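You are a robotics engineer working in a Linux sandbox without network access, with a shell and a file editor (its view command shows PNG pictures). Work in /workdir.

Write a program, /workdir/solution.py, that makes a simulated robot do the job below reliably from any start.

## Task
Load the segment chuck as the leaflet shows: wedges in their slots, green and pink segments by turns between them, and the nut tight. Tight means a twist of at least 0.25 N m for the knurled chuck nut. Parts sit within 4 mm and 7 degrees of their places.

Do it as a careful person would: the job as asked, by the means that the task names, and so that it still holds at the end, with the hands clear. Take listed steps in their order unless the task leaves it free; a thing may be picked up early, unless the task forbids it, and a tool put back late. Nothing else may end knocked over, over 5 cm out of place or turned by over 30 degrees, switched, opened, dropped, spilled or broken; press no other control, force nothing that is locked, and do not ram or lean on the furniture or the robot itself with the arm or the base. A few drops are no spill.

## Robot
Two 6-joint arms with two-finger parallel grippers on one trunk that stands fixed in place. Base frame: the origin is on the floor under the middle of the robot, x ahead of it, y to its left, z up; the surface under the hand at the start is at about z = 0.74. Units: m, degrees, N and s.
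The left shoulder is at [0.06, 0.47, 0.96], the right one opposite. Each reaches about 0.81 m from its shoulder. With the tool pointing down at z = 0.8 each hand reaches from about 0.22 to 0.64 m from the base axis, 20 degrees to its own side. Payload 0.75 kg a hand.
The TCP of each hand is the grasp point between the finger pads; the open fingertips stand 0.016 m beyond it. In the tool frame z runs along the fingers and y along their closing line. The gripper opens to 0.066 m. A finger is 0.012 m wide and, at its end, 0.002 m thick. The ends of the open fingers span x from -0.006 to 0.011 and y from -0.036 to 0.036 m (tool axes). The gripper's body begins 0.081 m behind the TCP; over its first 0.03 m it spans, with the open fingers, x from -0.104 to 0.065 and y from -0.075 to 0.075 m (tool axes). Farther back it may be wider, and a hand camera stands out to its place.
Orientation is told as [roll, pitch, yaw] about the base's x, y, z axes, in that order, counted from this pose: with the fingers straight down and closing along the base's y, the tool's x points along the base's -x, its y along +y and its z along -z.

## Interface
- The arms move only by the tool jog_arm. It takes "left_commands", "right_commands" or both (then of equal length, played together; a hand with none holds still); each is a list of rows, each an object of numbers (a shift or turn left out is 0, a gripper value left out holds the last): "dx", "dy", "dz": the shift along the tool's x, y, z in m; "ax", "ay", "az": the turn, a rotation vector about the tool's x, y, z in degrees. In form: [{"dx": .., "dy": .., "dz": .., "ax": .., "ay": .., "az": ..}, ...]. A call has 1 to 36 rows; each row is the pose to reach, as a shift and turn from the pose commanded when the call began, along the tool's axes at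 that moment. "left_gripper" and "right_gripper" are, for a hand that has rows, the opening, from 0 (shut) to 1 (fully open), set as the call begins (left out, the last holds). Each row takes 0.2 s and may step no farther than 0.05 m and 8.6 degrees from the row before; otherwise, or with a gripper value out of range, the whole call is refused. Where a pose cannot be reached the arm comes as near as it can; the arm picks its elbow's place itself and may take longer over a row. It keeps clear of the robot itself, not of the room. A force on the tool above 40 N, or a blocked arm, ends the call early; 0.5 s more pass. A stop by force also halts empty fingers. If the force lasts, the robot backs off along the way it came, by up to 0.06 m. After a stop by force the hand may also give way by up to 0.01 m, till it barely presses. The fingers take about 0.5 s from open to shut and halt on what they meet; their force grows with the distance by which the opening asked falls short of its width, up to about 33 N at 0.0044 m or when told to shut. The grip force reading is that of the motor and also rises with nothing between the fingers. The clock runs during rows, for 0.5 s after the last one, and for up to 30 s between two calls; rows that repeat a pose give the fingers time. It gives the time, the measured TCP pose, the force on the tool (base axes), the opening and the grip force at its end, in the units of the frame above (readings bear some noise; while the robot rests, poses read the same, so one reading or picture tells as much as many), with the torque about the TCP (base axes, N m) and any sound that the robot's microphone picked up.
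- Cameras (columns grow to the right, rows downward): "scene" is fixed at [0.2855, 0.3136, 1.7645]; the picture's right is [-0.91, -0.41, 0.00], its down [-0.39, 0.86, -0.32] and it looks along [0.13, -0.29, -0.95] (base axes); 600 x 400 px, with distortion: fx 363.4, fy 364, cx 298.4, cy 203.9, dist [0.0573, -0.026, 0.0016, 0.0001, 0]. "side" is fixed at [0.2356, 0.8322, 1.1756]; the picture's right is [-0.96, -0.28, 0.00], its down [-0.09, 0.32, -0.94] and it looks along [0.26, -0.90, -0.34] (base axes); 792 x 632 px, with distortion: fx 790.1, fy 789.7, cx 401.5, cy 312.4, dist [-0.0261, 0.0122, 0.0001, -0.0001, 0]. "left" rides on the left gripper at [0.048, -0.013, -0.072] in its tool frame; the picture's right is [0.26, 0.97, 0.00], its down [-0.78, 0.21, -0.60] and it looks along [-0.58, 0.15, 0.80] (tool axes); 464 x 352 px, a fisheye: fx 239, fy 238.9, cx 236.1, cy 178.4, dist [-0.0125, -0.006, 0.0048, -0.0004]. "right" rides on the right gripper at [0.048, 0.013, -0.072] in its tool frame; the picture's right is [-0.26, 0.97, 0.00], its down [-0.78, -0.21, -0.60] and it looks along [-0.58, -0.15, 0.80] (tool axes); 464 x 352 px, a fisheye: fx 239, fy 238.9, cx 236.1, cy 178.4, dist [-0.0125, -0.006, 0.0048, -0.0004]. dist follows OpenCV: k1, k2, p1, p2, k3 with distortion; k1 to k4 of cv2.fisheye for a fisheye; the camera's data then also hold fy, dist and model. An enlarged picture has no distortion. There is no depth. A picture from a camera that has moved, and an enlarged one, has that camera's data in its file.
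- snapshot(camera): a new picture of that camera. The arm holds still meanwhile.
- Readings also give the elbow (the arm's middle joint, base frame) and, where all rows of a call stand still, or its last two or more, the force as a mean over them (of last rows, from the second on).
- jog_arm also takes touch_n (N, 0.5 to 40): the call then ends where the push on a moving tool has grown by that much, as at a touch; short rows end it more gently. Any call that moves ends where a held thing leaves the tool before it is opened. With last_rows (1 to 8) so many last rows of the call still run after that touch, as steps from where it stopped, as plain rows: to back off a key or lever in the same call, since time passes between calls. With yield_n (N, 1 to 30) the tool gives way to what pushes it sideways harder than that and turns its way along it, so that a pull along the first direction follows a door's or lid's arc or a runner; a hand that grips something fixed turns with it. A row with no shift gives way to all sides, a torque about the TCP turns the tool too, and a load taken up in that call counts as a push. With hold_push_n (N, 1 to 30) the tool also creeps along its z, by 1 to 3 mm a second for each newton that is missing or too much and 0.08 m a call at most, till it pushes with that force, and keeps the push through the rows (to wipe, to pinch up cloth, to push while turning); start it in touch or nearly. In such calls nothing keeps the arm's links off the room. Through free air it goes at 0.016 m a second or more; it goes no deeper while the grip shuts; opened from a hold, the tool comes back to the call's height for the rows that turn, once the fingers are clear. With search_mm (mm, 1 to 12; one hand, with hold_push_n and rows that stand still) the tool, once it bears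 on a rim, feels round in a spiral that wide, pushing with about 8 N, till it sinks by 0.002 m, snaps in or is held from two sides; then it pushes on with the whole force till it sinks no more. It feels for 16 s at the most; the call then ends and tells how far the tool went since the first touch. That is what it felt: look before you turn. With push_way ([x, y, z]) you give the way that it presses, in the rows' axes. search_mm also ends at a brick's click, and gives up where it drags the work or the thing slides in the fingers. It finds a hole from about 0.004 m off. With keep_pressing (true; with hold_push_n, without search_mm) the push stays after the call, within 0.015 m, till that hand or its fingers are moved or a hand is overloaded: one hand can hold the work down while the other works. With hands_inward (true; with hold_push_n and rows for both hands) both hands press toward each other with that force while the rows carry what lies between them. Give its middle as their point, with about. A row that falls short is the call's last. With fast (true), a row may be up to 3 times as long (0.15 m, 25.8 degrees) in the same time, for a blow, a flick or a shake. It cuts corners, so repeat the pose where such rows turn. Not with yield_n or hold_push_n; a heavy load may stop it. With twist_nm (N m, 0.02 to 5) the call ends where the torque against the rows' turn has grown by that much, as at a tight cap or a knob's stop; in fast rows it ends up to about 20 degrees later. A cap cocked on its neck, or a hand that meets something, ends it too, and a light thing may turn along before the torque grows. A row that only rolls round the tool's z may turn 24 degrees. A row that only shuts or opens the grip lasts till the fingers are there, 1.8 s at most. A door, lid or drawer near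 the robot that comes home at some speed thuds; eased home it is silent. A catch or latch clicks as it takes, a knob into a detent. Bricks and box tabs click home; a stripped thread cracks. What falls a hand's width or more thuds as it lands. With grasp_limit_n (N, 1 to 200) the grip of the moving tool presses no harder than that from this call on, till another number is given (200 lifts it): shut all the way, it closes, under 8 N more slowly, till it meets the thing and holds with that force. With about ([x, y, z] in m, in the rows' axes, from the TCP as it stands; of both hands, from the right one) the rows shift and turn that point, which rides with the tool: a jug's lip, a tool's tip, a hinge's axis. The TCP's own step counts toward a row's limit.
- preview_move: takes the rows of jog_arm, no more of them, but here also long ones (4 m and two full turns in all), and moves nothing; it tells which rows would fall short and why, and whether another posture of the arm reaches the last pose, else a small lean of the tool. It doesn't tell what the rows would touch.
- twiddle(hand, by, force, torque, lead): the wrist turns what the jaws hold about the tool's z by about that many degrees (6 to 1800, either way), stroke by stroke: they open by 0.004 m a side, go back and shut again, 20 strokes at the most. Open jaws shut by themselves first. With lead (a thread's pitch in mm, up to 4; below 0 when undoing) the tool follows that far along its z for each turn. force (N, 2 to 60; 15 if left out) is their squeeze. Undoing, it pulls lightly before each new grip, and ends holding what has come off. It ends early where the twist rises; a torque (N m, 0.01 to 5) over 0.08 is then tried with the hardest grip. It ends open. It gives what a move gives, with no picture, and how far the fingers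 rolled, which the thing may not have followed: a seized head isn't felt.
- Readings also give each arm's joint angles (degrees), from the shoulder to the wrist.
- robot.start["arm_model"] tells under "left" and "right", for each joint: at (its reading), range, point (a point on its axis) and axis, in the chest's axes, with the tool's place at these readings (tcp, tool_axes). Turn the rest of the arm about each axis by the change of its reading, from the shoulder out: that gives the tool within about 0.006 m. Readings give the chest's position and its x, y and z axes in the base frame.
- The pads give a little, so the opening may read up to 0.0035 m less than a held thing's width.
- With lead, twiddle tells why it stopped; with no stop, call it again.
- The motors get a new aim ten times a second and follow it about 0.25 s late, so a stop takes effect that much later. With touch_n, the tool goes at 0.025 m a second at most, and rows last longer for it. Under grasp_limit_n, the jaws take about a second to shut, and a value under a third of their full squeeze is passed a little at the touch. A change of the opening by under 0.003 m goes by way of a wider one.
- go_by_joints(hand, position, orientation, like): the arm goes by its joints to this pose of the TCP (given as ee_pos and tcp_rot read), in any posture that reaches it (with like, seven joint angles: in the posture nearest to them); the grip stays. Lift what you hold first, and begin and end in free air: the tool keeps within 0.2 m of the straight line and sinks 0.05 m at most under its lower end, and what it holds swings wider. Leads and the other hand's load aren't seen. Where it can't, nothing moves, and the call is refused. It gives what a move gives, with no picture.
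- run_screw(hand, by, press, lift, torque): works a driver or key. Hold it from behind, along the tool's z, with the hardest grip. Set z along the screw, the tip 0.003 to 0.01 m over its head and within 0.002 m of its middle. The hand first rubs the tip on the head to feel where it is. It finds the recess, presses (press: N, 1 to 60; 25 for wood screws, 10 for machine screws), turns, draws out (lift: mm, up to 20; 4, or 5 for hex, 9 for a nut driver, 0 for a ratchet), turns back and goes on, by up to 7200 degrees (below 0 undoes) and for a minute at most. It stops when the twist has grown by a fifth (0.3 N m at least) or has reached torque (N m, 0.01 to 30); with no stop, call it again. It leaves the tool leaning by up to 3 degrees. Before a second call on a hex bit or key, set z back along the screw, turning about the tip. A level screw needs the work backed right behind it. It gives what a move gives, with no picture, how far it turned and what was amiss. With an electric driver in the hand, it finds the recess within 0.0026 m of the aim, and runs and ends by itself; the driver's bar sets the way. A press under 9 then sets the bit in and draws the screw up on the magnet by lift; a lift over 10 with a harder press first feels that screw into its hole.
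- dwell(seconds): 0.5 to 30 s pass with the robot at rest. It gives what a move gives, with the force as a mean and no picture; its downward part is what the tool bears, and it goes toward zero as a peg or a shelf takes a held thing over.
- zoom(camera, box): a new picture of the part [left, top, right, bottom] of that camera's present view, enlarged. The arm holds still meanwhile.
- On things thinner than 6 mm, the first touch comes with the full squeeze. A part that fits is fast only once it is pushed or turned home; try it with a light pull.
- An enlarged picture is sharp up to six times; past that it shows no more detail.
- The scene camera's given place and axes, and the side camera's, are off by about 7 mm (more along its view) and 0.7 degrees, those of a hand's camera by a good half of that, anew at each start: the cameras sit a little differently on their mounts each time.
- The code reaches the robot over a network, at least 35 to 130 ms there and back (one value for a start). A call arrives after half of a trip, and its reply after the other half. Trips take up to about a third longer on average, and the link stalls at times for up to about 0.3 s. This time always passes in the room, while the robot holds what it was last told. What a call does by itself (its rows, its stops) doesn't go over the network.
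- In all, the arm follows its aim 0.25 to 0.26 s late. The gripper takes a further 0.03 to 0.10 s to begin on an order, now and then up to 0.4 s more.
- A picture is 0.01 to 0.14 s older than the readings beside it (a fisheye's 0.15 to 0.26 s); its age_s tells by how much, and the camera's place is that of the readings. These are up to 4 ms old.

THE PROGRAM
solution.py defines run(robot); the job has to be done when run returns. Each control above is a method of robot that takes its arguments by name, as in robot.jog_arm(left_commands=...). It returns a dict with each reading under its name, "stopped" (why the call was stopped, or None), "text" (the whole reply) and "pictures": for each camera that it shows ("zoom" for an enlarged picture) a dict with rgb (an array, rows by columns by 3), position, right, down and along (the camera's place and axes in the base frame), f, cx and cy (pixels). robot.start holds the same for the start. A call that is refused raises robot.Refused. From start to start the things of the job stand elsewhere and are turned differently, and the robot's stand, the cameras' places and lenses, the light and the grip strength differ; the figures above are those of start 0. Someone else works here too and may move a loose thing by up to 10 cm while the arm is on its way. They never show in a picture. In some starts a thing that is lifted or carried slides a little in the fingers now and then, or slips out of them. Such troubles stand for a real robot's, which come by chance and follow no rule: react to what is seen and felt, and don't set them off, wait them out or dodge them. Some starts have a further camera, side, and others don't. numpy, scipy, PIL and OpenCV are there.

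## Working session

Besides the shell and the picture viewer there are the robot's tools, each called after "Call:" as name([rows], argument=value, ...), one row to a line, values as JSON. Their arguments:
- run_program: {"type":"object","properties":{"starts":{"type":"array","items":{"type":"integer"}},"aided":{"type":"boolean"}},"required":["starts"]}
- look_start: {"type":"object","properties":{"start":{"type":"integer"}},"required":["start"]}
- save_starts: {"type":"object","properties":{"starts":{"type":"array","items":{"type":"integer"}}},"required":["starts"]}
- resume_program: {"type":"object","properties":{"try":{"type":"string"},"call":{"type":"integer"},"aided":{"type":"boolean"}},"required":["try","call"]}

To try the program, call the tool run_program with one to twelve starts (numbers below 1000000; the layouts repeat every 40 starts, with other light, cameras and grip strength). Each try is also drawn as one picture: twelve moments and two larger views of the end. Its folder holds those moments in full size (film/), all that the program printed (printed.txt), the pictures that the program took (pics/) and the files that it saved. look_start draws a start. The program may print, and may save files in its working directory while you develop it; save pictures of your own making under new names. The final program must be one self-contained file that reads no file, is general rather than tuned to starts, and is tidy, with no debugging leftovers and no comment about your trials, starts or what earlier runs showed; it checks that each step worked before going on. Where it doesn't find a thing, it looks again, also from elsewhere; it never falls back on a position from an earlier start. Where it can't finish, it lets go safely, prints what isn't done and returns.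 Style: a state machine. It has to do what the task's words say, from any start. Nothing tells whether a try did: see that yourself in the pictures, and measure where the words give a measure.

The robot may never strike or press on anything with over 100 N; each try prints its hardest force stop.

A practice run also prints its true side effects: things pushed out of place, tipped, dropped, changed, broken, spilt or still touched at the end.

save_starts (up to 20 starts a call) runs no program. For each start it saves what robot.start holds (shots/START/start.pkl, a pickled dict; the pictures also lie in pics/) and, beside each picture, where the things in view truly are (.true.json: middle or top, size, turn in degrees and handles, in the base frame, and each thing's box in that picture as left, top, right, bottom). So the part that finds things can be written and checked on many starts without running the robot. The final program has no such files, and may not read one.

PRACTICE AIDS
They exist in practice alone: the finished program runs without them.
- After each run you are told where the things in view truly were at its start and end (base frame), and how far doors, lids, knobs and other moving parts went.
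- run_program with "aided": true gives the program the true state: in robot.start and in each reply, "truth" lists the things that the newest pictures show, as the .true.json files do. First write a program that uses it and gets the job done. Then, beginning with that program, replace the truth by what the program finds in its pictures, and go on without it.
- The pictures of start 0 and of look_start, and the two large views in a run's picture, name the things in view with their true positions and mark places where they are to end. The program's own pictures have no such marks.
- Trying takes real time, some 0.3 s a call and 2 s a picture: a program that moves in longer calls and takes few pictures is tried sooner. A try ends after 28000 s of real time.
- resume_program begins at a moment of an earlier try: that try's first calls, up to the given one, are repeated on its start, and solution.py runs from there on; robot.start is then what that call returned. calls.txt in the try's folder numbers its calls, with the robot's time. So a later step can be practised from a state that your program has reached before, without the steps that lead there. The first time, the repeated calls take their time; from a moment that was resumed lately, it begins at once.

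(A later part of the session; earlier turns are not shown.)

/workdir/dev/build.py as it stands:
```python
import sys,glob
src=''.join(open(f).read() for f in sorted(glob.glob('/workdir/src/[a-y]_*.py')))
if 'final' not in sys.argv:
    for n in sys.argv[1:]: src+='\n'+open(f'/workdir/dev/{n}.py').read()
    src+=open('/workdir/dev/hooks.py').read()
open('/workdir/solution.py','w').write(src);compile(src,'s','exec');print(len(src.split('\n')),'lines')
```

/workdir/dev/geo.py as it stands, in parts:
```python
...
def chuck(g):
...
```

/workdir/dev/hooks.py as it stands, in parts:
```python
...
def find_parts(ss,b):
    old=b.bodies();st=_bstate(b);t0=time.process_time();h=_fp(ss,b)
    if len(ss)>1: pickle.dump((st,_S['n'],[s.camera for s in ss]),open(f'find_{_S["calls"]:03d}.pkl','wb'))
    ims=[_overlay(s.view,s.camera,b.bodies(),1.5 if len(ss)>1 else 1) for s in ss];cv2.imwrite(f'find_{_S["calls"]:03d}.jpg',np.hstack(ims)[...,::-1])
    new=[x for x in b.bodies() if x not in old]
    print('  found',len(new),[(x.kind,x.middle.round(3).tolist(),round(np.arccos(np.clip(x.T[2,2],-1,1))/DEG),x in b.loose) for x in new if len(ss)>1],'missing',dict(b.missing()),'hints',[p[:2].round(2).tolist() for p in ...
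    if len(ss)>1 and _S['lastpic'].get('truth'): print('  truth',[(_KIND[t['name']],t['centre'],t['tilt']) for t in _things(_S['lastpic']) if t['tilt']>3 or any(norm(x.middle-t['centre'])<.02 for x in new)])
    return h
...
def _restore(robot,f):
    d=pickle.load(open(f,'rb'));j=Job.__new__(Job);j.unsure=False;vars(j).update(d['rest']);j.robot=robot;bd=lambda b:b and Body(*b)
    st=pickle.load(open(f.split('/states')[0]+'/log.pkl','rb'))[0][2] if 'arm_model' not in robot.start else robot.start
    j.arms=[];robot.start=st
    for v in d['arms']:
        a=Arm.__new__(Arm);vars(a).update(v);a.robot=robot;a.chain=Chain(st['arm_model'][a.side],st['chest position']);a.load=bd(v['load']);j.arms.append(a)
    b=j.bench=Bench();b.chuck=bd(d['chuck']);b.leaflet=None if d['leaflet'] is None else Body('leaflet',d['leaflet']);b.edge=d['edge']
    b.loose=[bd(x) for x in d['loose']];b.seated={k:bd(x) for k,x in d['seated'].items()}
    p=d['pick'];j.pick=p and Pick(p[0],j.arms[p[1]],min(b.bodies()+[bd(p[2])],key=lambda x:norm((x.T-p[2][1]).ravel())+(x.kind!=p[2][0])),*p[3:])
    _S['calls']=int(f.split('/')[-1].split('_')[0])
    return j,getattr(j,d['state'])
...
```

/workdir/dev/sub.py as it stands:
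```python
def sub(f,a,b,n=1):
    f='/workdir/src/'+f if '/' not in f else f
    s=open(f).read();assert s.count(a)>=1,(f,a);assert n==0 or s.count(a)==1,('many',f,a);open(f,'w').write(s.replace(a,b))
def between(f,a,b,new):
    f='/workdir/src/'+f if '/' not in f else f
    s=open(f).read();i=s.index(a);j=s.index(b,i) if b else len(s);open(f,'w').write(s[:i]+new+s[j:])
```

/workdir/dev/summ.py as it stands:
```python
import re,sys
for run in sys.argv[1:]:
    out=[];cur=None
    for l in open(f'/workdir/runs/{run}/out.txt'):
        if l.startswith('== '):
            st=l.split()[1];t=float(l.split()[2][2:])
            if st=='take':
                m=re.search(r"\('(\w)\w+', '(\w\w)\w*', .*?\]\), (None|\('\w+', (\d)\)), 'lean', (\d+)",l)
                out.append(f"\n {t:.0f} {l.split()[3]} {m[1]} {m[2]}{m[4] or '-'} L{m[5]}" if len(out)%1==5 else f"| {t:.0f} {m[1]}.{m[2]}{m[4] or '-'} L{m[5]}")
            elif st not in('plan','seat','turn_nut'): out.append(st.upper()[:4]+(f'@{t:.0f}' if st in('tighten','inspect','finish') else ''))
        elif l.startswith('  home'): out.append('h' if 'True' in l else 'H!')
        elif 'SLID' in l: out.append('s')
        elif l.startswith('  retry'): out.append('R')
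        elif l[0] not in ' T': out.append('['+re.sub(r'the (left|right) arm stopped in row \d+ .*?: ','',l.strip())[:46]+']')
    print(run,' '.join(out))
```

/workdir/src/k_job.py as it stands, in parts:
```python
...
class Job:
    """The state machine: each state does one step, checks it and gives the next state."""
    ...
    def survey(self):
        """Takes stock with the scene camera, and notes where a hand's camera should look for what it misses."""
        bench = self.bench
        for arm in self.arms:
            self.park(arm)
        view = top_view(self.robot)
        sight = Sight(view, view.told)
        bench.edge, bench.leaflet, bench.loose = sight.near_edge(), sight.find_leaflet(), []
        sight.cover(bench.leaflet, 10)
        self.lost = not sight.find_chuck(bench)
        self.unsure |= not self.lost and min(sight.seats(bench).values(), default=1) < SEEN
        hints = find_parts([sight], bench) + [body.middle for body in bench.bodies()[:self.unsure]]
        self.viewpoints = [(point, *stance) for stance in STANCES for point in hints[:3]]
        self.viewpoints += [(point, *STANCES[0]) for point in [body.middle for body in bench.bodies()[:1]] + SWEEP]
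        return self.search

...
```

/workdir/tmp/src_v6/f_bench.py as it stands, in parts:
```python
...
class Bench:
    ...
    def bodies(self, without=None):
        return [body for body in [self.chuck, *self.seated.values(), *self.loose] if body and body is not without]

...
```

Call:
run_program(starts=[244,245,247,252,254,255,259,260,265,267,270,271], aided=true)

```text
start 244: the program ran to its end; ended at 531 s after 338 calls; force stops 0; side effects: none; picture: runs/023_start244/film.png
truly, at the start (base frame, m): chuck body middle [0.453, 0.017, 0.787], turned -88.0 degrees; brass wedge middle [0.49, -0.136, 0.755], turned -15.0 degrees; coarse grinding segment middle [0.526, 0.189, 0.782], turned 168.0 degrees; brass wedge middle [0.546, -0.292, 0.755], turned -14.0 degrees; fine grinding segment middle [0.424, 0.179, 0.782], turned 67.0 degrees; brass wedge middle [0.508, -0.366, 0.755], turned -25.0 degrees; coarse grinding segment middle [0.594, 0.265, 0.782], turned 173.0 degrees; brass wedge middle [0.53, -0.209, 0.755], turned -13.0 degrees; fine grinding segment middle [0.336, 0.166, 0.782], turned -122.0 degrees; brass wedge middle [0.295, -0.208, 0.755], turned -33.0 degrees; coarse grinding segment middle [0.586, 0.399, 0.782], turned 154.0 degrees; brass wedge middle [0.424, -0.377, 0.755], turned 153.0 degrees; fine grinding segment middle [0.506, 0.35, 0.782], turned 109.0 degrees; clamp plate middle [0.275, -0.003, 0.753], turned -1.0 degrees; thrust collar middle [0.339, -0.448, 0.744], turned -142.0 degrees; knurled chuck nut middle [0.417, -0.217, 0.749], turned 26.0 degrees
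truly, at the end (base frame, m): chuck body middle [0.346, -0.023, 0.787], turned -96.0 degrees; brass wedge middle [0.404, 0.005, 0.771], turned 25.0 degrees; coarse grinding segment middle [0.314, 0.048, 0.798], turned 115.0 degrees; brass wedge middle [0.294, 0.015, 0.771], turned 145.0 degrees; fine grinding segment middle [0.342, 0.112, 0.753], turned -150.0 degrees; brass wedge middle [0.288, -0.048, 0.771], turned -156.0 degrees; coarse grinding segment middle [0.302, -0.086, 0.798], turned -126.0 degrees; brass wedge middle [0.353, 0.041, 0.771], turned 84.0 degrees; fine grinding segment middle [0.337, 0.166, 0.782], turned -121.0 degrees; brass wedge middle [0.341, -0.086, 0.771], turned -95.0 degrees; coarse grinding segment middle [0.423, -0.03, 0.798], turned -5.0 degrees; brass wedge middle [0.398, -0.06, 0.771], turned -36.0 degrees; fine grinding segment middle [0.506, 0.35, 0.782], turned 109.0 degrees; clamp plate middle [0.36, 0.299, 0.753], turned 4.0 degrees; thrust collar middle [0.339, -0.448, 0.744], turned -142.0 degrees; knurled chuck nut middle [0.417, -0.217, 0.749], turned 26.0 degrees
the left arm stopped in row 13 (left hand): the held thing left the tool; the com; Traceback (most recent call last):; TypeError: slice indices must be integers or None or have an __index__ method; ;

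start 245: the program ran to its end; ended at 184 s after 119 calls; force stops 0; side effects: none; picture: runs/023_start245/film.png
truly, at the start (base frame, m): chuck body middle [0.477, -0.065, 0.787], turned 116.0 degrees; brass wedge middle [0.638, -0.234, 0.755], turned 13.0 degrees; coarse grinding segment middle [0.606, 0.129, 0.782], turned -157.0 degrees; brass wedge middle [0.616, -0.307, 0.755], turned -14.0 degrees; fine grinding segment middle [0.477, 0.14, 0.782], turned -175.0 degrees; brass wedge middle [0.536, -0.295, 0.755], turned -28.0 degrees; coarse grinding segment middle [0.604, 0.223, 0.782], turned -17.0 degrees; brass wedge middle [0.471, -0.233, 0.755], turned 6.0 degrees; fine grinding segment middle [0.539, 0.224, 0.782], turned 174.0 degrees; brass wedge middle [0.452, -0.349, 0.755], turned 8.0 degrees; coarse grinding segment middle [0.6, 0.34, 0.782], turned 167.0 degrees; brass wedge middle [0.495, -0.443, 0.755], turned -17.0 degrees; fine grinding segment middle [0.463, 0.363, 0.782], turned 178.0 degrees; clamp plate middle [0.369, 0.194, 0.753], turned -163.0 degrees; thrust collar middle [0.366, -0.283, 0.744], turned 105.0 degrees; knurled chuck nut middle [0.309, -0.336, 0.749], turned 88.0 degrees
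truly, at the end (base frame, m): chuck body middle [0.349, -0.002, 0.787], turned 119.0 degrees; brass wedge middle [0.638, -0.234, 0.755], turned 13.0 degrees; coarse grinding segment middle [0.606, 0.129, 0.782], turned -157.0 degrees; brass wedge middle [0.616, -0.307, 0.755], turned -14.0 degrees; fine grinding segment middle [0.477, 0.14, 0.782], turned -175.0 degrees; brass wedge middle [0.317, -0.057, 0.771], turned -120.0 degrees; coarse grinding segment middle [0.604, 0.223, 0.782], turned -17.0 degrees; brass wedge middle [0.471, -0.233, 0.755], turned 6.0 degrees; fine grinding segment middle [0.539, 0.224, 0.782], turned 174.0 degrees; brass wedge middle [0.285, 0.0, 0.771], turned 179.0 degrees; coarse grinding segment middle [0.6, 0.34, 0.782], turned 167.0 degrees; brass wedge middle [0.51, -0.416, 0.75], turned 10.0 degrees; fine grinding segment middle [0.463, 0.363, 0.782], turned 178.0 degrees; clamp plate middle [0.369, 0.194, 0.753], turned -163.0 degrees; thrust collar middle [0.366, -0.283, 0.744], turned 105.0 degrees; knurled chuck nut middle [0.309, -0.336, 0.749], turned 88.0 degrees
the right arm stopped in row 12 (right hand): the held thing left the tool; the c; Traceback (most recent call last):; TypeError: slice indices must be integers or None or have an __index__ method; ;

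start 247: the program ran to its end; ended at 688 s after 455 calls; force stops 0; side effects: none; picture: runs/023_start247/film.png
truly, at the start (base frame, m): chuck body middle [0.506, -0.036, 0.787], turned 18.0 degrees; brass wedge middle [0.598, -0.251, 0.755], turned -10.0 degrees; coarse grinding segment middle [0.65, 0.144, 0.782], turned -155.0 degrees; brass wedge middle [0.58, -0.337, 0.755], turned 10.0 degrees; fine grinding segment middle [0.335, 0.021, 0.782], turned 176.0 degrees; brass wedge middle [0.668, -0.372, 0.755], turned 13.0 degrees; coarse grinding segment middle [0.552, 0.251, 0.782], turned 147.0 degrees; brass wedge middle [0.397, -0.239, 0.755], turned 86.0 degrees; fine grinding segment middle [0.484, 0.182, 0.782], turned 175.0 degrees; brass wedge middle [0.503, -0.199, 0.755], turned 7.0 degrees; coarse grinding segment middle [0.638, 0.271, 0.782], turned -165.0 degrees; brass wedge middle [0.599, -0.441, 0.755], turned 97.0 degrees; fine grinding segment middle [0.44, 0.349, 0.782], turned 111.0 degrees; clamp plate middle [0.342, 0.212, 0.753], turned 137.0 degrees; thrust collar middle [0.33, -0.192, 0.744], turned 57.0 degrees; knurled chuck nut middle [0.292, -0.295, 0.749], turned 106.0 degrees
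truly, at the end (base frame, m): chuck body middle [0.344, 0.0, 0.787], turned 25.0 degrees; brass wedge middle [0.35, 0.064, 0.771], turned 85.0 degrees; coarse grinding segment middle [0.311, 0.07, 0.798], turned 116.0 degrees; brass wedge middle [0.292, 0.036, 0.771], turned 145.0 degrees; fine grinding segment middle [0.378, -0.07, 0.798], turned -65.0 degrees; brass wedge middle [0.403, 0.027, 0.771], turned 25.0 degrees; coarse grinding segment middle [0.421, -0.007, 0.798], turned -5.0 degrees; brass wedge middle [0.397, -0.036, 0.771], turned -34.0 degrees; fine grinding segment middle [0.267, 0.007, 0.798], turned 175.0 degrees; brass wedge middle [0.339, -0.063, 0.771], turned -95.0 degrees; coarse grinding segment middle [0.301, -0.065, 0.798], turned -125.0 degrees; brass wedge middle [0.287, -0.027, 0.771], turned -155.0 degrees; fine grinding segment middle [0.389, 0.062, 0.798], turned 55.0 degrees; clamp plate middle [0.342, 0.212, 0.753], turned 137.0 degrees; thrust collar middle [0.33, -0.192, 0.744], turned 57.0 degrees; knurled chuck nut middle [0.292, -0.295, 0.749], turned 106.0 degrees
Traceback (most recent call last):; TypeError: slice indices must be integers or None or have an __index__ method; ;

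start 252: the program ran to its end; ended at 646 s after 437 calls; force stops 0; side effects: none; picture: runs/023_start252/film.png
truly, at the start (base frame, m): chuck body middle [0.482, 0.037, 0.787], turned 109.0 degrees; brass wedge middle [0.559, -0.168, 0.755], turned -4.0 degrees; coarse grinding segment middle [0.561, 0.232, 0.782], turned -176.0 degrees; brass wedge middle [0.557, -0.238, 0.755], turned 10.0 degrees; fine grinding segment middle [0.346, 0.215, 0.782], turned -161.0 degrees; brass wedge middle [0.625, -0.257, 0.755], turned 0.0 degrees; coarse grinding segment middle [0.604, 0.333, 0.782], turned -170.0 degrees; brass wedge middle [0.463, -0.148, 0.755], turned 1.0 degrees; fine grinding segment middle [0.54, 0.347, 0.782], turned 156.0 degrees; brass wedge middle [0.439, -0.235, 0.755], turned -159.0 degrees; coarse grinding segment middle [0.678, 0.345, 0.782], turned 166.0 degrees; brass wedge middle [0.501, -0.301, 0.755], turned 57.0 degrees; fine grinding segment middle [0.566, 0.48, 0.782], turned -169.0 degrees; clamp plate middle [0.322, 0.334, 0.753], turned 91.0 degrees; thrust collar middle [0.336, -0.302, 0.744], turned 56.0 degrees; knurled chuck nut middle [0.311, -0.24, 0.749], turned 104.0 degrees
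truly, at the end (base frame, m): chuck body middle [0.359, -0.018, 0.787], turned 104.0 degrees; brass wedge middle [0.343, 0.044, 0.771], turned 105.0 degrees; coarse grinding segment middle [0.284, -0.037, 0.798], turned -166.0 degrees; brass wedge middle [0.404, 0.027, 0.771], turned 45.0 degrees; fine grinding segment middle [0.305, 0.036, 0.798], turned 134.0 degrees; brass wedge middle [0.421, -0.035, 0.771], turned -16.0 degrees; coarse grinding segment middle [0.379, 0.056, 0.798], turned 74.0 degrees; brass wedge middle [0.297, -0.001, 0.771], turned 164.0 degrees; fine grinding segment middle [0.433, 0.001, 0.798], turned 14.0 degrees; brass wedge middle [0.313, -0.062, 0.771], turned -136.0 degrees; coarse grinding segment middle [0.414, -0.073, 0.798], turned -45.0 degrees; brass wedge middle [0.375, -0.08, 0.771], turned -75.0 degrees; fine grinding segment middle [0.338, -0.093, 0.798], turned -106.0 degrees; clamp plate middle [0.322, 0.334, 0.753], turned 91.0 degrees; thrust collar middle [0.336, -0.302, 0.744], turned 56.0 degrees; knurled chuck nut middle [0.311, -0.24, 0.749], turned 104.0 degrees
Traceback (most recent call last):; TypeError: slice indices must be integers or None or have an __index__ method; ;

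start 254: the program ran to its end; ended at 573 s after 373 calls; force stops 0; side effects: none; picture: runs/023_start254/film.png
truly, at the start (base frame, m): chuck body middle [0.412, -0.091, 0.787], turned -86.0 degrees; brass wedge middle [0.487, -0.286, 0.755], turned -33.0 degrees; coarse grinding segment middle [0.476, 0.088, 0.782], turned 167.0 degrees; brass wedge middle [0.618, -0.333, 0.755], turned -14.0 degrees; fine grinding segment middle [0.323, 0.102, 0.782], turned -158.0 degrees; brass wedge middle [0.543, -0.431, 0.755], turned 25.0 degrees; coarse grinding segment middle [0.525, 0.2, 0.782], turned -162.0 degrees; brass wedge middle [0.365, -0.258, 0.755], turned -136.0 degrees; fine grinding segment middle [0.409, 0.09, 0.782], turned 152.0 degrees; brass wedge middle [0.436, -0.351, 0.755], turned -28.0 degrees; coarse grinding segment middle [0.534, 0.313, 0.782], turned -147.0 degrees; brass wedge middle [0.389, -0.482, 0.755], turned -2.0 degrees; fine grinding segment middle [0.445, 0.322, 0.782], turned 176.0 degrees; clamp plate middle [0.323, 0.277, 0.753], turned -70.0 degrees; thrust collar middle [0.309, -0.444, 0.744], turned -65.0 degrees; knurled chuck nut middle [0.325, -0.358, 0.749], turned 34.0 degrees
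truly, at the end (base frame, m): chuck body middle [0.372, -0.056, 0.787], turned -84.0 degrees; brass wedge middle [0.424, -0.019, 0.771], turned 36.0 degrees; coarse grinding segment middle [0.34, -0.127, 0.798], turned -114.0 degrees; brass wedge middle [0.366, 0.008, 0.771], turned 96.0 degrees; fine grinding segment middle [0.417, -0.119, 0.798], turned -54.0 degrees; brass wedge middle [0.377, -0.12, 0.771], turned -85.0 degrees; coarse grinding segment middle [0.328, 0.006, 0.798], turned 126.0 degrees; brass wedge middle [0.431, -0.082, 0.771], turned -24.0 degrees; fine grinding segment middle [0.295, -0.066, 0.798], turned -174.0 degrees; brass wedge middle [0.32, -0.094, 0.771], turned -144.0 degrees; coarse grinding segment middle [0.449, -0.048, 0.798], turned 6.0 degrees; brass wedge middle [0.313, -0.029, 0.771], turned 156.0 degrees; fine grinding segment middle [0.404, 0.013, 0.798], turned 66.0 degrees; clamp plate middle [0.323, 0.277, 0.753], turned -70.0 degrees; thrust collar middle [0.309, -0.444, 0.744], turned -65.0 degrees; knurled chuck nut middle [0.325, -0.358, 0.749], turned 34.0 degrees
Traceback (most recent call last):; TypeError: slice indices must be integers or None or have an __index__ method; ;

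start 255: the program ran to its end; ended at 258 s after 177 calls; force stops 0; side effects: none; picture: runs/023_start255/film.png
truly, at the start (base frame, m): chuck body middle [0.443, -0.002, 0.787], turned -96.0 degrees; brass wedge middle [0.53, -0.194, 0.755], turned 76.0 degrees; coarse grinding segment middle [0.511, 0.184, 0.782], turned -153.0 degrees; brass wedge middle [0.595, -0.196, 0.755], turned 30.0 degrees; fine grinding segment middle [0.43, 0.167, 0.782], turned 165.0 degrees; brass wedge middle [0.478, -0.397, 0.755], turned -15.0 degrees; coarse grinding segment middle [0.574, 0.276, 0.782], turned -170.0 degrees; brass wedge middle [0.4, -0.156, 0.755], turned 11.0 degrees; fine grinding segment middle [0.402, 0.269, 0.782], turned -97.0 degrees; brass wedge middle [0.502, -0.3, 0.755], turned 17.0 degrees; coarse grinding segment middle [0.54, 0.425, 0.782], turned -105.0 degrees; brass wedge middle [0.424, -0.282, 0.755], turned 14.0 degrees; fine grinding segment middle [0.396, 0.41, 0.782], turned -164.0 degrees; clamp plate middle [0.275, 0.207, 0.753], turned -96.0 degrees; thrust collar middle [0.28, -0.312, 0.744], turned 54.0 degrees; knurled chuck nut middle [0.348, -0.336, 0.749], turned 142.0 degrees
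truly, at the end (base frame, m): chuck body middle [0.356, -0.019, 0.787], turned -101.0 degrees; brass wedge middle [0.53, -0.194, 0.755], turned 76.0 degrees; coarse grinding segment middle [0.511, 0.184, 0.782], turned -153.0 degrees; brass wedge middle [0.595, -0.196, 0.755], turned 30.0 degrees; fine grinding segment middle [0.43, 0.167, 0.782], turned 165.0 degrees; brass wedge middle [0.344, -0.081, 0.771], turned -101.0 degrees; coarse grinding segment middle [0.574, 0.276, 0.782], turned -170.0 degrees; brass wedge middle [0.4, -0.156, 0.755], turned 11.0 degrees; fine grinding segment middle [0.402, 0.269, 0.782], turned -97.0 degrees; brass wedge middle [0.296, -0.039, 0.771], turned -161.0 degrees; coarse grinding segment middle [0.54, 0.425, 0.782], turned -105.0 degrees; brass wedge middle [0.423, -0.283, 0.755], turned 14.0 degrees; fine grinding segment middle [0.396, 0.41, 0.782], turned -164.0 degrees; clamp plate middle [0.275, 0.207, 0.753], turned -96.0 degrees; thrust collar middle [0.28, -0.312, 0.744], turned 54.0 degrees; knurled chuck nut middle [0.348, -0.336, 0.749], turned 142.0 degrees
wedge slipped out of the fingers.; Trouble: the wedge slipped out of the fingers.; Traceback (most recent call last):; TypeError: slice indices must be integers or None or have an __index__ method; ;

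start 259: the program ran to its end; ended at 868 s after 507 calls; force stops 0; side effects: none; picture: runs/023_start259/film.png
truly, at the start (base frame, m): chuck body middle [0.4, -0.047, 0.787], turned -110.0 degrees; brass wedge middle [0.553, -0.226, 0.755], turned -31.0 degrees; coarse grinding segment middle [0.566, 0.06, 0.782], turned 172.0 degrees; brass wedge middle [0.637, -0.328, 0.755], turned -26.0 degrees; fine grinding segment middle [0.483, 0.146, 0.782], turned -173.0 degrees; brass wedge middle [0.456, -0.458, 0.755], turned -18.0 degrees; coarse grinding segment middle [0.633, 0.24, 0.782], turned -121.0 degrees; brass wedge middle [0.369, -0.221, 0.755], turned 24.0 degrees; fine grinding segment middle [0.422, 0.13, 0.782], turned 179.0 degrees; brass wedge middle [0.444, -0.312, 0.755], turned -3.0 degrees; coarse grinding segment middle [0.534, 0.343, 0.782], turned -154.0 degrees; brass wedge middle [0.494, -0.388, 0.755], turned 22.0 degrees; fine grinding segment middle [0.463, 0.321, 0.782], turned 176.0 degrees; clamp plate middle [0.355, 0.286, 0.753], turned -140.0 degrees; thrust collar middle [0.716, -0.393, 0.744], turned -89.0 degrees; knurled chuck nut middle [0.332, -0.312, 0.749], turned 82.0 degrees
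truly, at the end (base frame, m): chuck body middle [0.355, -0.015, 0.787], turned -111.0 degrees; brass wedge middle [0.378, 0.045, 0.771], turned 69.0 degrees; coarse grinding segment middle [0.428, -0.041, 0.798], turned -20.0 degrees; brass wedge middle [0.418, -0.004, 0.771], turned 9.0 degrees; fine grinding segment middle [0.283, 0.013, 0.798], turned 159.0 degrees; brass wedge middle [0.396, -0.064, 0.771], turned -50.0 degrees; coarse grinding segment middle [0.296, -0.064, 0.798], turned -142.0 degrees; brass wedge middle [0.293, -0.025, 0.771], turned -171.0 degrees; fine grinding segment middle [0.369, -0.091, 0.798], turned -80.0 degrees; brass wedge middle [0.333, -0.074, 0.771], turned -110.0 degrees; coarse grinding segment middle [0.344, 0.061, 0.798], turned 99.0 degrees; brass wedge middle [0.315, 0.036, 0.771], turned 129.0 degrees; fine grinding segment middle [0.416, 0.034, 0.798], turned 39.0 degrees; clamp plate middle [0.355, 0.286, 0.753], turned -140.0 degrees; thrust collar middle [0.716, -0.393, 0.744], turned -89.0 degrees; knurled chuck nut middle [0.332, -0.312, 0.749], turned 82.0 degrees
Traceback (most recent call last):; TypeError: slice indices must be integers or None or have an __index__ method; ;

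start 260: the program ran to its end; ended at 601 s after 397 calls; force stops 0; side effects: none; picture: runs/023_start260/film.png
truly, at the start (base frame, m): chuck body middle [0.4, -0.096, 0.787], turned -173.0 degrees; brass wedge middle [0.538, -0.281, 0.755], turned -22.0 degrees; coarse grinding segment middle [0.562, 0.103, 0.782], turned 32.0 degrees; brass wedge middle [0.478, -0.374, 0.755], turned 22.0 degrees; fine grinding segment middle [0.353, 0.119, 0.782], turned 174.0 degrees; brass wedge middle [0.544, -0.458, 0.755], turned -5.0 degrees; coarse grinding segment middle [0.522, 0.185, 0.782], turned -122.0 degrees; brass wedge middle [0.451, -0.304, 0.755], turned 49.0 degrees; fine grinding segment middle [0.444, 0.19, 0.782], turned -166.0 degrees; brass wedge middle [0.296, -0.296, 0.755], turned 7.0 degrees; coarse grinding segment middle [0.517, 0.264, 0.782], turned 176.0 degrees; brass wedge middle [0.438, -0.476, 0.755], turned -30.0 degrees; fine grinding segment middle [0.447, 0.312, 0.782], turned 158.0 degrees; clamp plate middle [0.31, 0.264, 0.753], turned 33.0 degrees; thrust collar middle [0.596, -0.368, 0.744], turned 23.0 degrees; knurled chuck nut middle [0.331, -0.401, 0.749], turned 73.0 degrees
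truly, at the end (base frame, m): chuck body middle [0.353, -0.034, 0.787], turned -173.0 degrees; brass wedge middle [0.378, 0.026, 0.771], turned 67.0 degrees; coarse grinding segment middle [0.424, -0.064, 0.798], turned -23.0 degrees; brass wedge middle [0.29, -0.042, 0.771], turned -172.0 degrees; fine grinding segment middle [0.362, -0.11, 0.798], turned -83.0 degrees; brass wedge middle [0.314, 0.018, 0.771], turned 127.0 degrees; coarse grinding segment middle [0.291, -0.081, 0.798], turned -142.0 degrees; brass wedge middle [0.417, -0.027, 0.771], turned 6.0 degrees; fine grinding segment middle [0.282, -0.004, 0.798], turned 157.0 degrees; brass wedge middle [0.391, -0.084, 0.771], turned -53.0 degrees; coarse grinding segment middle [0.344, 0.042, 0.798], turned 97.0 degrees; brass wedge middle [0.328, -0.092, 0.771], turned -113.0 degrees; fine grinding segment middle [0.416, 0.012, 0.798], turned 37.0 degrees; clamp plate middle [0.31, 0.264, 0.753], turned 33.0 degrees; thrust collar middle [0.596, -0.368, 0.744], turned 23.0 degrees; knurled chuck nut middle [0.331, -0.401, 0.749], turned 73.0 degrees
Traceback (most recent call last):; TypeError: slice indices must be integers or None or have an __index__ method; ;

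start 265: the program ran to its end; ended at 180 s after 122 calls; force stops 0; side effects: none; picture: runs/023_start265/film.png
truly, at the start (base frame, m): chuck body middle [0.419, -0.104, 0.787], turned 131.0 degrees; brass wedge middle [0.576, -0.299, 0.755], turned -16.0 degrees; coarse grinding segment middle [0.634, 0.105, 0.782], turned 156.0 degrees; brass wedge middle [0.568, -0.37, 0.755], turned 36.0 degrees; fine grinding segment middle [0.423, 0.093, 0.782], turned 171.0 degrees; brass wedge middle [0.608, -0.482, 0.755], turned 16.0 degrees; coarse grinding segment middle [0.505, 0.09, 0.782], turned -6.0 degrees; brass wedge middle [0.476, -0.276, 0.755], turned 6.0 degrees; fine grinding segment middle [0.347, 0.092, 0.782], turned 157.0 degrees; brass wedge middle [0.377, -0.335, 0.755], turned 24.0 degrees; coarse grinding segment middle [0.697, 0.243, 0.782], turned 146.0 degrees; brass wedge middle [0.492, -0.473, 0.755], turned 41.0 degrees; fine grinding segment middle [0.555, 0.21, 0.782], turned 179.0 degrees; clamp plate middle [0.388, 0.205, 0.753], turned 88.0 degrees; thrust collar middle [0.33, -0.476, 0.744], turned -75.0 degrees; knurled chuck nut middle [0.297, -0.386, 0.749], turned 97.0 degrees
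truly, at the end (base frame, m): chuck body middle [0.365, -0.059, 0.787], turned 132.0 degrees; brass wedge middle [0.576, -0.299, 0.755], turned -16.0 degrees; coarse grinding segment middle [0.634, 0.105, 0.782], turned 156.0 degrees; brass wedge middle [0.568, -0.37, 0.755], turned 36.0 degrees; fine grinding segment middle [0.423, 0.093, 0.782], turned 171.0 degrees; brass wedge middle [0.608, -0.482, 0.755], turned 16.0 degrees; coarse grinding segment middle [0.505, 0.09, 0.782], turned -6.0 degrees; brass wedge middle [0.304, -0.072, 0.771], turned -168.0 degrees; fine grinding segment middle [0.347, 0.092, 0.782], turned 157.0 degrees; brass wedge middle [0.447, -0.386, 0.755], turned 7.0 degrees; coarse grinding segment middle [0.697, 0.243, 0.782], turned 146.0 degrees; brass wedge middle [0.346, -0.119, 0.771], turned -107.0 degrees; fine grinding segment middle [0.555, 0.21, 0.782], turned 179.0 degrees; clamp plate middle [0.388, 0.205, 0.753], turned 88.0 degrees; thrust collar middle [0.33, -0.476, 0.744], turned -75.0 degrees; knurled chuck nut middle [0.297, -0.386, 0.749], turned 97.0 degrees
Trouble: the wedge does not show as it should.; Traceback (most recent call last):; TypeError: slice indices must be integers or None or have an __index__ method; ;

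start 267: the program ran to its end; ended at 314 s after 209 calls; force stops 0; side effects: none; picture: runs/023_start267/film.png
truly, at the start (base frame, m): chuck body middle [0.437, -0.044, 0.787], turned 90.0 degrees; brass wedge middle [0.601, -0.224, 0.755], turned -20.0 degrees; coarse grinding segment middle [0.508, 0.145, 0.782], turned -177.0 degrees; brass wedge middle [0.537, -0.299, 0.755], turned -40.0 degrees; fine grinding segment middle [0.424, 0.126, 0.782], turned 156.0 degrees; brass wedge middle [0.562, -0.393, 0.755], turned 6.0 degrees; coarse grinding segment middle [0.581, 0.133, 0.782], turned -162.0 degrees; brass wedge middle [0.466, -0.196, 0.755], turned 16.0 degrees; fine grinding segment middle [0.424, 0.231, 0.782], turned 155.0 degrees; brass wedge middle [0.343, -0.185, 0.755], turned -91.0 degrees; coarse grinding segment middle [0.545, 0.344, 0.782], turned -36.0 degrees; brass wedge middle [0.455, -0.293, 0.755], turned 18.0 degrees; fine grinding segment middle [0.464, 0.32, 0.782], turned 175.0 degrees; clamp plate middle [0.318, 0.286, 0.753], turned 179.0 degrees; thrust collar middle [0.588, -0.095, 0.744], turned -9.0 degrees; knurled chuck nut middle [0.336, -0.295, 0.749], turned 102.0 degrees
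truly, at the end (base frame, m): chuck body middle [0.346, -0.012, 0.787], turned 97.0 degrees; brass wedge middle [0.601, -0.224, 0.755], turned -20.0 degrees; coarse grinding segment middle [0.508, 0.145, 0.782], turned -177.0 degrees; brass wedge middle [0.405, -0.036, 0.771], turned -22.0 degrees; fine grinding segment middle [0.424, 0.126, 0.782], turned 156.0 degrees; brass wedge middle [0.381, -0.19, 0.755], turned 98.0 degrees; coarse grinding segment middle [0.581, 0.133, 0.782], turned -162.0 degrees; brass wedge middle [0.353, -0.074, 0.771], turned -83.0 degrees; fine grinding segment middle [0.424, 0.231, 0.782], turned 155.0 degrees; brass wedge middle [0.295, -0.05, 0.771], turned -143.0 degrees; coarse grinding segment middle [0.545, 0.344, 0.782], turned -36.0 degrees; brass wedge middle [0.287, 0.014, 0.771], turned 157.0 degrees; fine grinding segment middle [0.464, 0.32, 0.782], turned 175.0 degrees; clamp plate middle [0.318, 0.286, 0.753], turned 179.0 degrees; thrust collar middle [0.588, -0.095, 0.744], turned -9.0 degrees; knurled chuck nut middle [0.336, -0.295, 0.749], turned 102.0 degrees
the right arm stopped in row 3 (right hand): the held thing left the tool; the co; Traceback (most recent call last):; TypeError: slice indices must be integers or None or have an __index__ method; ;

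start 270: the program ran to its end; ended at 605 s after 391 calls; force stops 0; side effects: none; picture: runs/023_start270/film.png
truly, at the start (base frame, m): chuck body middle [0.525, 0.027, 0.787], turned -99.0 degrees; brass wedge middle [0.594, -0.168, 0.755], turned -17.0 degrees; coarse grinding segment middle [0.623, 0.213, 0.782], turned 176.0 degrees; brass wedge middle [0.559, -0.28, 0.755], turned -26.0 degrees; fine grinding segment middle [0.498, 0.195, 0.782], turned 149.0 degrees; brass wedge middle [0.625, -0.38, 0.755], turned 15.0 degrees; coarse grinding segment middle [0.596, 0.306, 0.782], turned -179.0 degrees; brass wedge middle [0.34, -0.137, 0.755], turned 3.0 degrees; fine grinding segment middle [0.46, 0.297, 0.782], turned 178.0 degrees; brass wedge middle [0.421, -0.246, 0.755], turned -21.0 degrees; coarse grinding segment middle [0.651, 0.36, 0.782], turned -17.0 degrees; brass wedge middle [0.412, -0.361, 0.755], turned -158.0 degrees; fine grinding segment middle [0.519, 0.281, 0.782], turned -156.0 degrees; clamp plate middle [0.356, 0.262, 0.753], turned -162.0 degrees; thrust collar middle [0.36, 0.024, 0.744], turned -109.0 degrees; knurled chuck nut middle [0.328, -0.335, 0.749], turned 104.0 degrees
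truly, at the end (base frame, m): chuck body middle [0.33, -0.011, 0.787], turned -103.0 degrees; brass wedge middle [0.391, 0.008, 0.771], turned 17.0 degrees; coarse grinding segment middle [0.255, 0.006, 0.798], turned 166.0 degrees; brass wedge middle [0.268, -0.03, 0.771], turned -164.0 degrees; fine grinding segment middle [0.277, -0.068, 0.798], turned -133.0 degrees; brass wedge middle [0.284, 0.032, 0.771], turned 137.0 degrees; coarse grinding segment middle [0.383, 0.045, 0.798], turned 47.0 degrees; brass wedge middle [0.344, 0.052, 0.771], turned 77.0 degrees; fine grinding segment middle [0.405, -0.028, 0.798], turned -13.0 degrees; brass wedge middle [0.376, -0.055, 0.771], turned -43.0 degrees; coarse grinding segment middle [0.351, -0.085, 0.798], turned -74.0 degrees; brass wedge middle [0.315, -0.074, 0.771], turned -104.0 degrees; fine grinding segment middle [0.307, 0.063, 0.798], turned 107.0 degrees; clamp plate middle [0.356, 0.262, 0.753], turned -162.0 degrees; thrust collar middle [0.381, 0.411, 0.744], turned -107.0 degrees; knurled chuck nut middle [0.328, -0.335, 0.749], turned 104.0 degrees
Traceback (most recent call last):; TypeError: slice indices must be integers or None or have an __index__ method; ;

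start 271: the program ran to its end; ended at 215 s after 143 calls; force stops 0; side effects: none; picture: runs/023_start271/film.png
truly, at the start (base frame, m): chuck body middle [0.458, -0.003, 0.787], turned 104.0 degrees; brass wedge middle [0.666, -0.189, 0.755], turned 9.0 degrees; coarse grinding segment middle [0.625, 0.226, 0.782], turned 169.0 degrees; brass wedge middle [0.632, -0.247, 0.755], turned 26.0 degrees; fine grinding segment middle [0.414, 0.171, 0.782], turned 163.0 degrees; brass wedge middle [0.638, -0.314, 0.755], turned 1.0 degrees; coarse grinding segment middle [0.544, 0.203, 0.782], turned 134.0 degrees; brass wedge middle [0.492, -0.201, 0.755], turned -10.0 degrees; fine grinding segment middle [0.514, 0.3, 0.782], turned -176.0 degrees; brass wedge middle [0.499, -0.28, 0.755], turned 53.0 degrees; coarse grinding segment middle [0.59, 0.384, 0.782], turned 170.0 degrees; brass wedge middle [0.599, -0.37, 0.755], turned -29.0 degrees; fine grinding segment middle [0.481, 0.407, 0.782], turned 174.0 degrees; clamp plate middle [0.363, 0.372, 0.753], turned -97.0 degrees; thrust collar middle [0.366, -0.176, 0.744], turned 32.0 degrees; knurled chuck nut middle [0.419, -0.262, 0.749], turned 146.0 degrees
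truly, at the end (base frame, m): chuck body middle [0.392, -0.03, 0.787], turned 101.0 degrees; brass wedge middle [0.666, -0.189, 0.755], turned 9.0 degrees; coarse grinding segment middle [0.625, 0.226, 0.782], turned 169.0 degrees; brass wedge middle [0.632, -0.247, 0.755], turned 26.0 degrees; fine grinding segment middle [0.414, 0.171, 0.782], turned 163.0 degrees; brass wedge middle [0.697, -0.342, 0.755], turned 1.0 degrees; coarse grinding segment middle [0.544, 0.203, 0.782], turned 134.0 degrees; brass wedge middle [0.332, -0.009, 0.771], turned 161.0 degrees; fine grinding segment middle [0.514, 0.3, 0.782], turned -176.0 degrees; brass wedge middle [0.405, -0.092, 0.771], turned -79.0 degrees; coarse grinding segment middle [0.59, 0.384, 0.782], turned 170.0 degrees; brass wedge middle [0.345, -0.071, 0.771], turned -138.0 degrees; fine grinding segment middle [0.481, 0.407, 0.782], turned 174.0 degrees; clamp plate middle [0.363, 0.372, 0.753], turned -97.0 degrees; thrust collar middle [0.366, -0.176, 0.744], turned 32.0 degrees; knurled chuck nut middle [0.419, -0.262, 0.749], turned 146.0 degrees
Trouble: the wedge does not show as it should.; Traceback (most recent call last):; TypeError: slice indices must be integers or None or have an __index__ method; ;
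```

```bash
cd /workdir/dev; python3 - <<'E'
from sub import *
sub('k_job.py',"""        hints = find_parts([sight], bench) + [body.middle for body in bench.bodies()[:self.unsure]]
""","""        hints = find_parts([sight], bench) + ([bench.chuck.middle] if self.unsure else [])
""")
E
cat > r1.py <<'E'
RESUME={398:'/workdir/runs/018_start218/states/281_plan.pkl'}
LIMIT=430
def _p(s):
    s.unsure=np.True_;Job.plan=Job.rest;return s.survey
Job.plan=_p
E
python3 build.py r1
```

```text
2357 lines
```

Call:
resume_program(try="018_start218", call=281, aided=true)

```text
start 218: the program ran to its end; ended at 403 s after 1 calls; force stops 0; side effects: none; picture: runs/024_start218/film.png
truly, at the start (base frame, m): chuck body middle [0.495, 0.025, 0.787], turned -84.0 degrees; brass wedge middle [0.631, -0.154, 0.755], turned -6.0 degrees; coarse grinding segment middle [0.618, 0.187, 0.782], turned 178.0 degrees; brass wedge middle [0.621, -0.258, 0.755], turned -61.0 degrees; fine grinding segment middle [0.568, 0.198, 0.782], turned -168.0 degrees; brass wedge middle [0.74, -0.299, 0.755], turned -36.0 degrees; coarse grinding segment middle [0.612, 0.309, 0.782], turned -165.0 degrees; brass wedge middle [0.472, -0.202, 0.755], turned -21.0 degrees; fine grinding segment middle [0.514, 0.302, 0.782], turned 179.0 degrees; brass wedge middle [0.397, -0.158, 0.755], turned -19.0 degrees; coarse grinding segment middle [0.64, 0.403, 0.782], turned -39.0 degrees; brass wedge middle [0.506, -0.371, 0.755], turned 131.0 degrees; fine grinding segment middle [0.544, 0.41, 0.782], turned 159.0 degrees; clamp plate middle [0.4, 0.308, 0.753], turned 139.0 degrees; thrust collar middle [0.365, -0.229, 0.744], turned 166.0 degrees; knurled chuck nut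 middle [0.495, -0.279, 0.749], turned 75.0 degrees
truly, at the end (base frame, m): chuck body middle [0.389, -0.026, 0.787], turned -85.0 degrees; brass wedge middle [0.385, 0.038, 0.771], turned 94.0 degrees; coarse grinding segment middle [0.618, 0.187, 0.782], turned 178.0 degrees; brass wedge middle [0.448, -0.053, 0.771], turned -25.0 degrees; fine grinding segment middle [0.568, 0.198, 0.782], turned -168.0 degrees; brass wedge middle [0.748, -0.271, 0.75], turned -15.0 degrees; coarse grinding segment middle [0.612, 0.309, 0.782], turned -165.0 degrees; brass wedge middle [0.338, -0.062, 0.771], turned -145.0 degrees; fine grinding segment middle [0.514, 0.302, 0.782], turned 179.0 degrees; brass wedge middle [0.395, -0.089, 0.771], turned -85.0 degrees; coarse grinding segment middle [0.64, 0.403, 0.782], turned -39.0 degrees; brass wedge middle [0.332, 0.002, 0.771], turned 154.0 degrees; fine grinding segment middle [0.544, 0.41, 0.782], turned 159.0 degrees; clamp plate middle [0.4, 0.308, 0.753], turned 139.0 degrees; thrust collar middle [0.365, -0.229, 0.744], turned 166.0 degrees; knurled chuck nut middle [0.495, -0.279, 0.749], turned 75.0 degrees
Traceback (most recent call last):
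KeyError: 'scene'
```

```bash
cd /workdir; grep -v "^    mv\|truth" runs/024_start218/out.txt | cut -c1-200; python3 dev/summ.py $(ls runs|grep "^023") | cut -c1-700
```

```text
  seated ('slot', 5) [ 0.9  0.3  0.6 -1.1 -0.8  0.7]
== plan t=0 c281 
== survey t=0 c281 
Traceback (most recent call last):
  File "solution.py", line 2352, in run
    j,state=_restore(_Robot(robot),RESUME[min(RESUME,key=lambda t:abs(t-robot.start['t']))]);_S['job']=j;j.run(state);_end(j)
                                                                                                         ~~~~~^^^^^^^
  File "solution.py", line 1817, in run
    state = state()
  File "solution.py", line 2344, in g
    return f(s)
  File "solution.py", line 2265, in g
    return f(s)
  File "solution.py", line 1875, in survey
    view = top_view(self.robot)
  File "solution.py", line 2286, in top_view
  File "solution.py", line 1513, in top_view
    height, width = robot.start["pictures"]["scene"]["rgb"].shape[:2]
                    ~~~~~~~~~~~~~~~~~~~~~~~^^^^^^^^^
KeyError: 'scene'

023_start244 SURV SEAR CALI SEAR | 36 l.pl- L8 SET_ | 72 r.ch- L16 DRAG SURV SEAR | 120 r.we4 L8 h | 158 r.we3 L0 h | 196 r.we5 L0 h | 237 r.we2 L8 h | 278 r.we1 L16 h | 318 r.we0 L16 h | 382 l.gr1 L1 h | 428 l.gr3 L24 h | 467 l.gr5 L25 h | 503 l.pi0 L8 RECO SURV []
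023_start245 SURV SEAR CALI SEAR | 37 l.ch- L32 DRAG SURV SEAR | 83 r.we3 L0 s s h | 122 r.we4 L0 h | 156 r.we5 L0 RECO SURV []
023_start247 SURV SEAR CALI SEAR | 37 r.pi- L9 SET_ | 64 l.ch- L16 DRAG SURV SEAR | 113 r.we4 L1 h | 149 r.we3 L0 h | 189 r.we5 L0 h | 233 r.we2 L8 s s s s s h | 296 r.we1 L24 s h | 357 r.we0 L16 h | 392 l.gr5 L17 h | 451 l.gr3 L24 s h | 525 l.gr1 L40 h | 565 r.pi4 L7 s h | 608 l.pi0 L9 h | 645 l.pi2 L7 h SURV []
023_start252 SURV SEAR CALI SEAR | 36 r.ch- L16 DRAG SURV SEAR | 74 r.we4 L0 h | 108 r.we5 L0 s h | 141 r.we3 L0 h | 186 r.we2 L16 s H! s h | 248 r.we1 L16 h | 286 r.we0 L16 h | 317 l.gr3 L15 h | 361 l.gr1 L1 h | 395 l.gr- L16 SET_ | 433 r.gr5 L24 h | 509 l.pi2 L1 h | 548 l.pi0 L16 h | 586 l.pi4 L23 h SURV []
023_start254 SURV SEAR CALI SEAR | 37 l.ch- L16 DRAG SURV SEAR | 70 r.we5 L0 s h | 109 r.we4 L0 h | 148 r.we3 L0 h | 183 r.we0 L0 h | 252 r.we1 L16 h | 287 r.we2 L24 h | 330 l.gr2 L8 h | 376 l.gr0 L24 h | 412 l.gr4 L40 h | 452 l.pi1 L16 h | 489 l.pi3 L16 h | 523 r.pi5 L16 h SURV []
023_start255 SURV SEAR CALI SEAR | 37 r.ch- L24 DRAG SURV SEAR | 71 r.we3 L0 RECO SURV SEAR | 110 r.we4 L0 RECO SURV SEAR | 140 r.we4 L0 h | 189 r.we3 L0 h | 226 r.we5 L0 RECO SURV []
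023_start259 SURV SEAR CALI SEAR SEAR SEAR SEAR SEAR SEAR SEAR SEAR SEAR SEAR SEAR SEAR SEAR SEAR | 158 l.ch- L32 DRAG SURV SEAR SEAR SEAR SEAR SEAR SEAR SEAR SEAR SEAR SEAR SEAR SEAR SEAR SEAR SEAR SEAR SEAR | 339 r.we3 L0 h | 371 r.we4 L0 h | 404 r.we5 L0 s h | 436 r.we2 L8 h | 488 r.we1 L16 h | 524 r.we0 L16 h | 555 l.gr1 L1 h | 603 l.gr3 L16 h | 637 l.gr- L25 SET_ | 672 r.gr5 L24 h | 713 l.pi2 L8 h | 750 l.pi0 L8 h | 784 l.pi- L0 SET_ | 815 r.pi4 L24 h SURV []
023_start260 SURV SEAR CALI SEAR | 37 l.ch- L8 DRAG SURV SEAR | 70 r.we4 L0 h | 110 r.we3 L0 h | 145 r.we5 L8 s h | 179 r.we2 L8 s h | 233 r.we0 L8 h | 313 r.we1 L16 h | 349 l.gr1 L1 h | 391 l.gr3 L16 h | 430 l.gr5 L40 h | 464 l.pi2 L8 h | 498 l.pi0 L16 h | 553 r.pi4 L24 h SURV []
023_start265 SURV SEAR CALI SEAR | 36 l.ch- L16 DRAG SURV SEAR | 70 r.we4 L0 h | 112 r.we3 L0 h | 157 r.we5 L0 RECO SURV []
023_start267 SURV SEAR CALI SEAR | 36 l.ch- L16 DRAG SURV SEAR | 79 r.we5 L0 RECO SURV SEAR | 108 r.we4 L0 h | 142 r.we5 L0 s h | 175 r.we3 L0 s h | 211 r.we0 L8 h | 240 r.we2 L16 s s SET_ s s SURV []
023_start270 SURV SEAR CALI SEAR | 36 l.co- L0 SET_ s | 66 r.ch- L32 DRAG SURV SEAR | 111 r.we5 L0 h | 146 r.we0 L0 h | 178 r.we4 L8 h | 214 r.we3 L16 h | 252 r.we1 L24 h | 284 r.we- L0 SET_ | 319 r.we2 L16 h | 351 l.gr1 L0 h | 396 l.gr3 L32 h | 432 l.gr5 L24 h | 469 l.pi2 L0 h | 506 l.pi4 L15 h | 556 l.pi0 L24 s h SURV []
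023_start271 SURV SEAR CALI SEAR | 36 r.ch- L16 DRAG SURV SEAR | 64 r.we5 L0 h | 102 r.we4 L0 h | 141 r.we3 L0 s s h | 190 r.we2 L24 RECO SURV []
```

```bash
cd /workdir/dev; python3 - <<'E'
from sub import *
sub('/workdir/dev/hooks.py'," if 'arm_model' not in robot.start else robot.start","")
E
python3 build.py r1; cd ..; grep "found" runs/023_start259/out.txt | cut -c1-150 | head -20; ls runs/023_start259/find_*jpg | head -20 | xargs -n1 basename | tr '\n' ' '
```

```text
2357 lines
  found 14 [] missing {'collar': 1} hints [[0.5, 0.18], [0.48, 0.36]] unsure False lost False chuck [0.401, -0.038] edge 0.249 2.3s
  found 0 [] missing {'collar': 1} hints [] unsure False lost False chuck [0.401, -0.038] edge 0.249 0.1s
  found 0 [] missing {'collar': 1} hints [] unsure False lost False chuck [0.401, -0.038] edge 0.249 0.1s
  found 0 [] missing {'collar': 1} hints [] unsure False lost False chuck [0.401, -0.038] edge 0.249 0.1s
  found 0 [] missing {'collar': 1} hints [[0.35, 0.3]] unsure False lost False chuck [0.401, -0.038] edge 0.249 0.1s
  found 0 [] missing {'collar': 1} hints [] unsure False lost False chuck [0.401, -0.038] edge 0.249 0.1s
  found 0 [] missing {'collar': 1} hints [] unsure False lost False chuck [0.401, -0.038] edge 0.249 0.1s
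  found 0 [] missing {'collar': 1} hints [[0.31, -0.13]] unsure False lost False chuck [0.401, -0.038] edge 0.249 1.2s
  found 0 [] missing {'collar': 1} hints [[0.27, -0.12]] unsure False lost False chuck [0.401, -0.038] edge 0.249 0.1s
  found 0 [] missing {'collar': 1} hints [] unsure False lost False chuck [0.401, -0.038] edge 0.249 0.1s
  found 0 [] missing {'collar': 1} hints [] unsure False lost False chuck [0.401, -0.038] edge 0.249 0.1s
  found 0 [] missing {'collar': 1} hints [[0.31, 0.33]] unsure False lost False chuck [0.401, -0.038] edge 0.249 0.1s
  found 0 [] missing {'collar': 1} hints [] unsure False lost False chuck [0.401, -0.038] edge 0.249 0.1s
  found 1 [('collar', [0.478, 0.452, 0.745], 0, True)] missing {} hints [] unsure False lost False chuck [0.401, -0.038] edge 0.249 0.1s
  found 14 [] missing {'collar': 1} hints [[0.48, 0.35], [0.44, 0.17]] unsure False lost False chuck [0.354, -0.005] edge 0.249 1.9s
  found 0 [] missing {'collar': 1} hints [] unsure False lost False chuck [0.354, -0.005] edge 0.249 0.1s
  found 0 [] missing {'collar': 1} hints [] unsure False lost False chuck [0.354, -0.005] edge 0.249 0.1s
  found 0 [] missing {'collar': 1} hints [] unsure False lost False chuck [0.354, -0.005] edge 0.249 0.1s
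  found 0 [] missing {'collar': 1} hints [[0.47, 0.31]] unsure False lost False chuck [0.354, -0.005] edge 0.249 0.1s
  found 0 [] missing {'collar': 1} hints [] unsure False lost False chuck [0.354, -0.005] edge 0.249 0.1s
find_011.jpg find_025.jpg find_029.jpg find_033.jpg find_037.jpg find_041.jpg find_045.jpg find_050.jpg find_054.jpg find_059.jpg find_063.jpg find_067.jpg find_071.jpg find_075.jpg find_099.jpg find_103.jpg find_107.jpg find_111.jpg find_115.jpg find_119.jpg 
```

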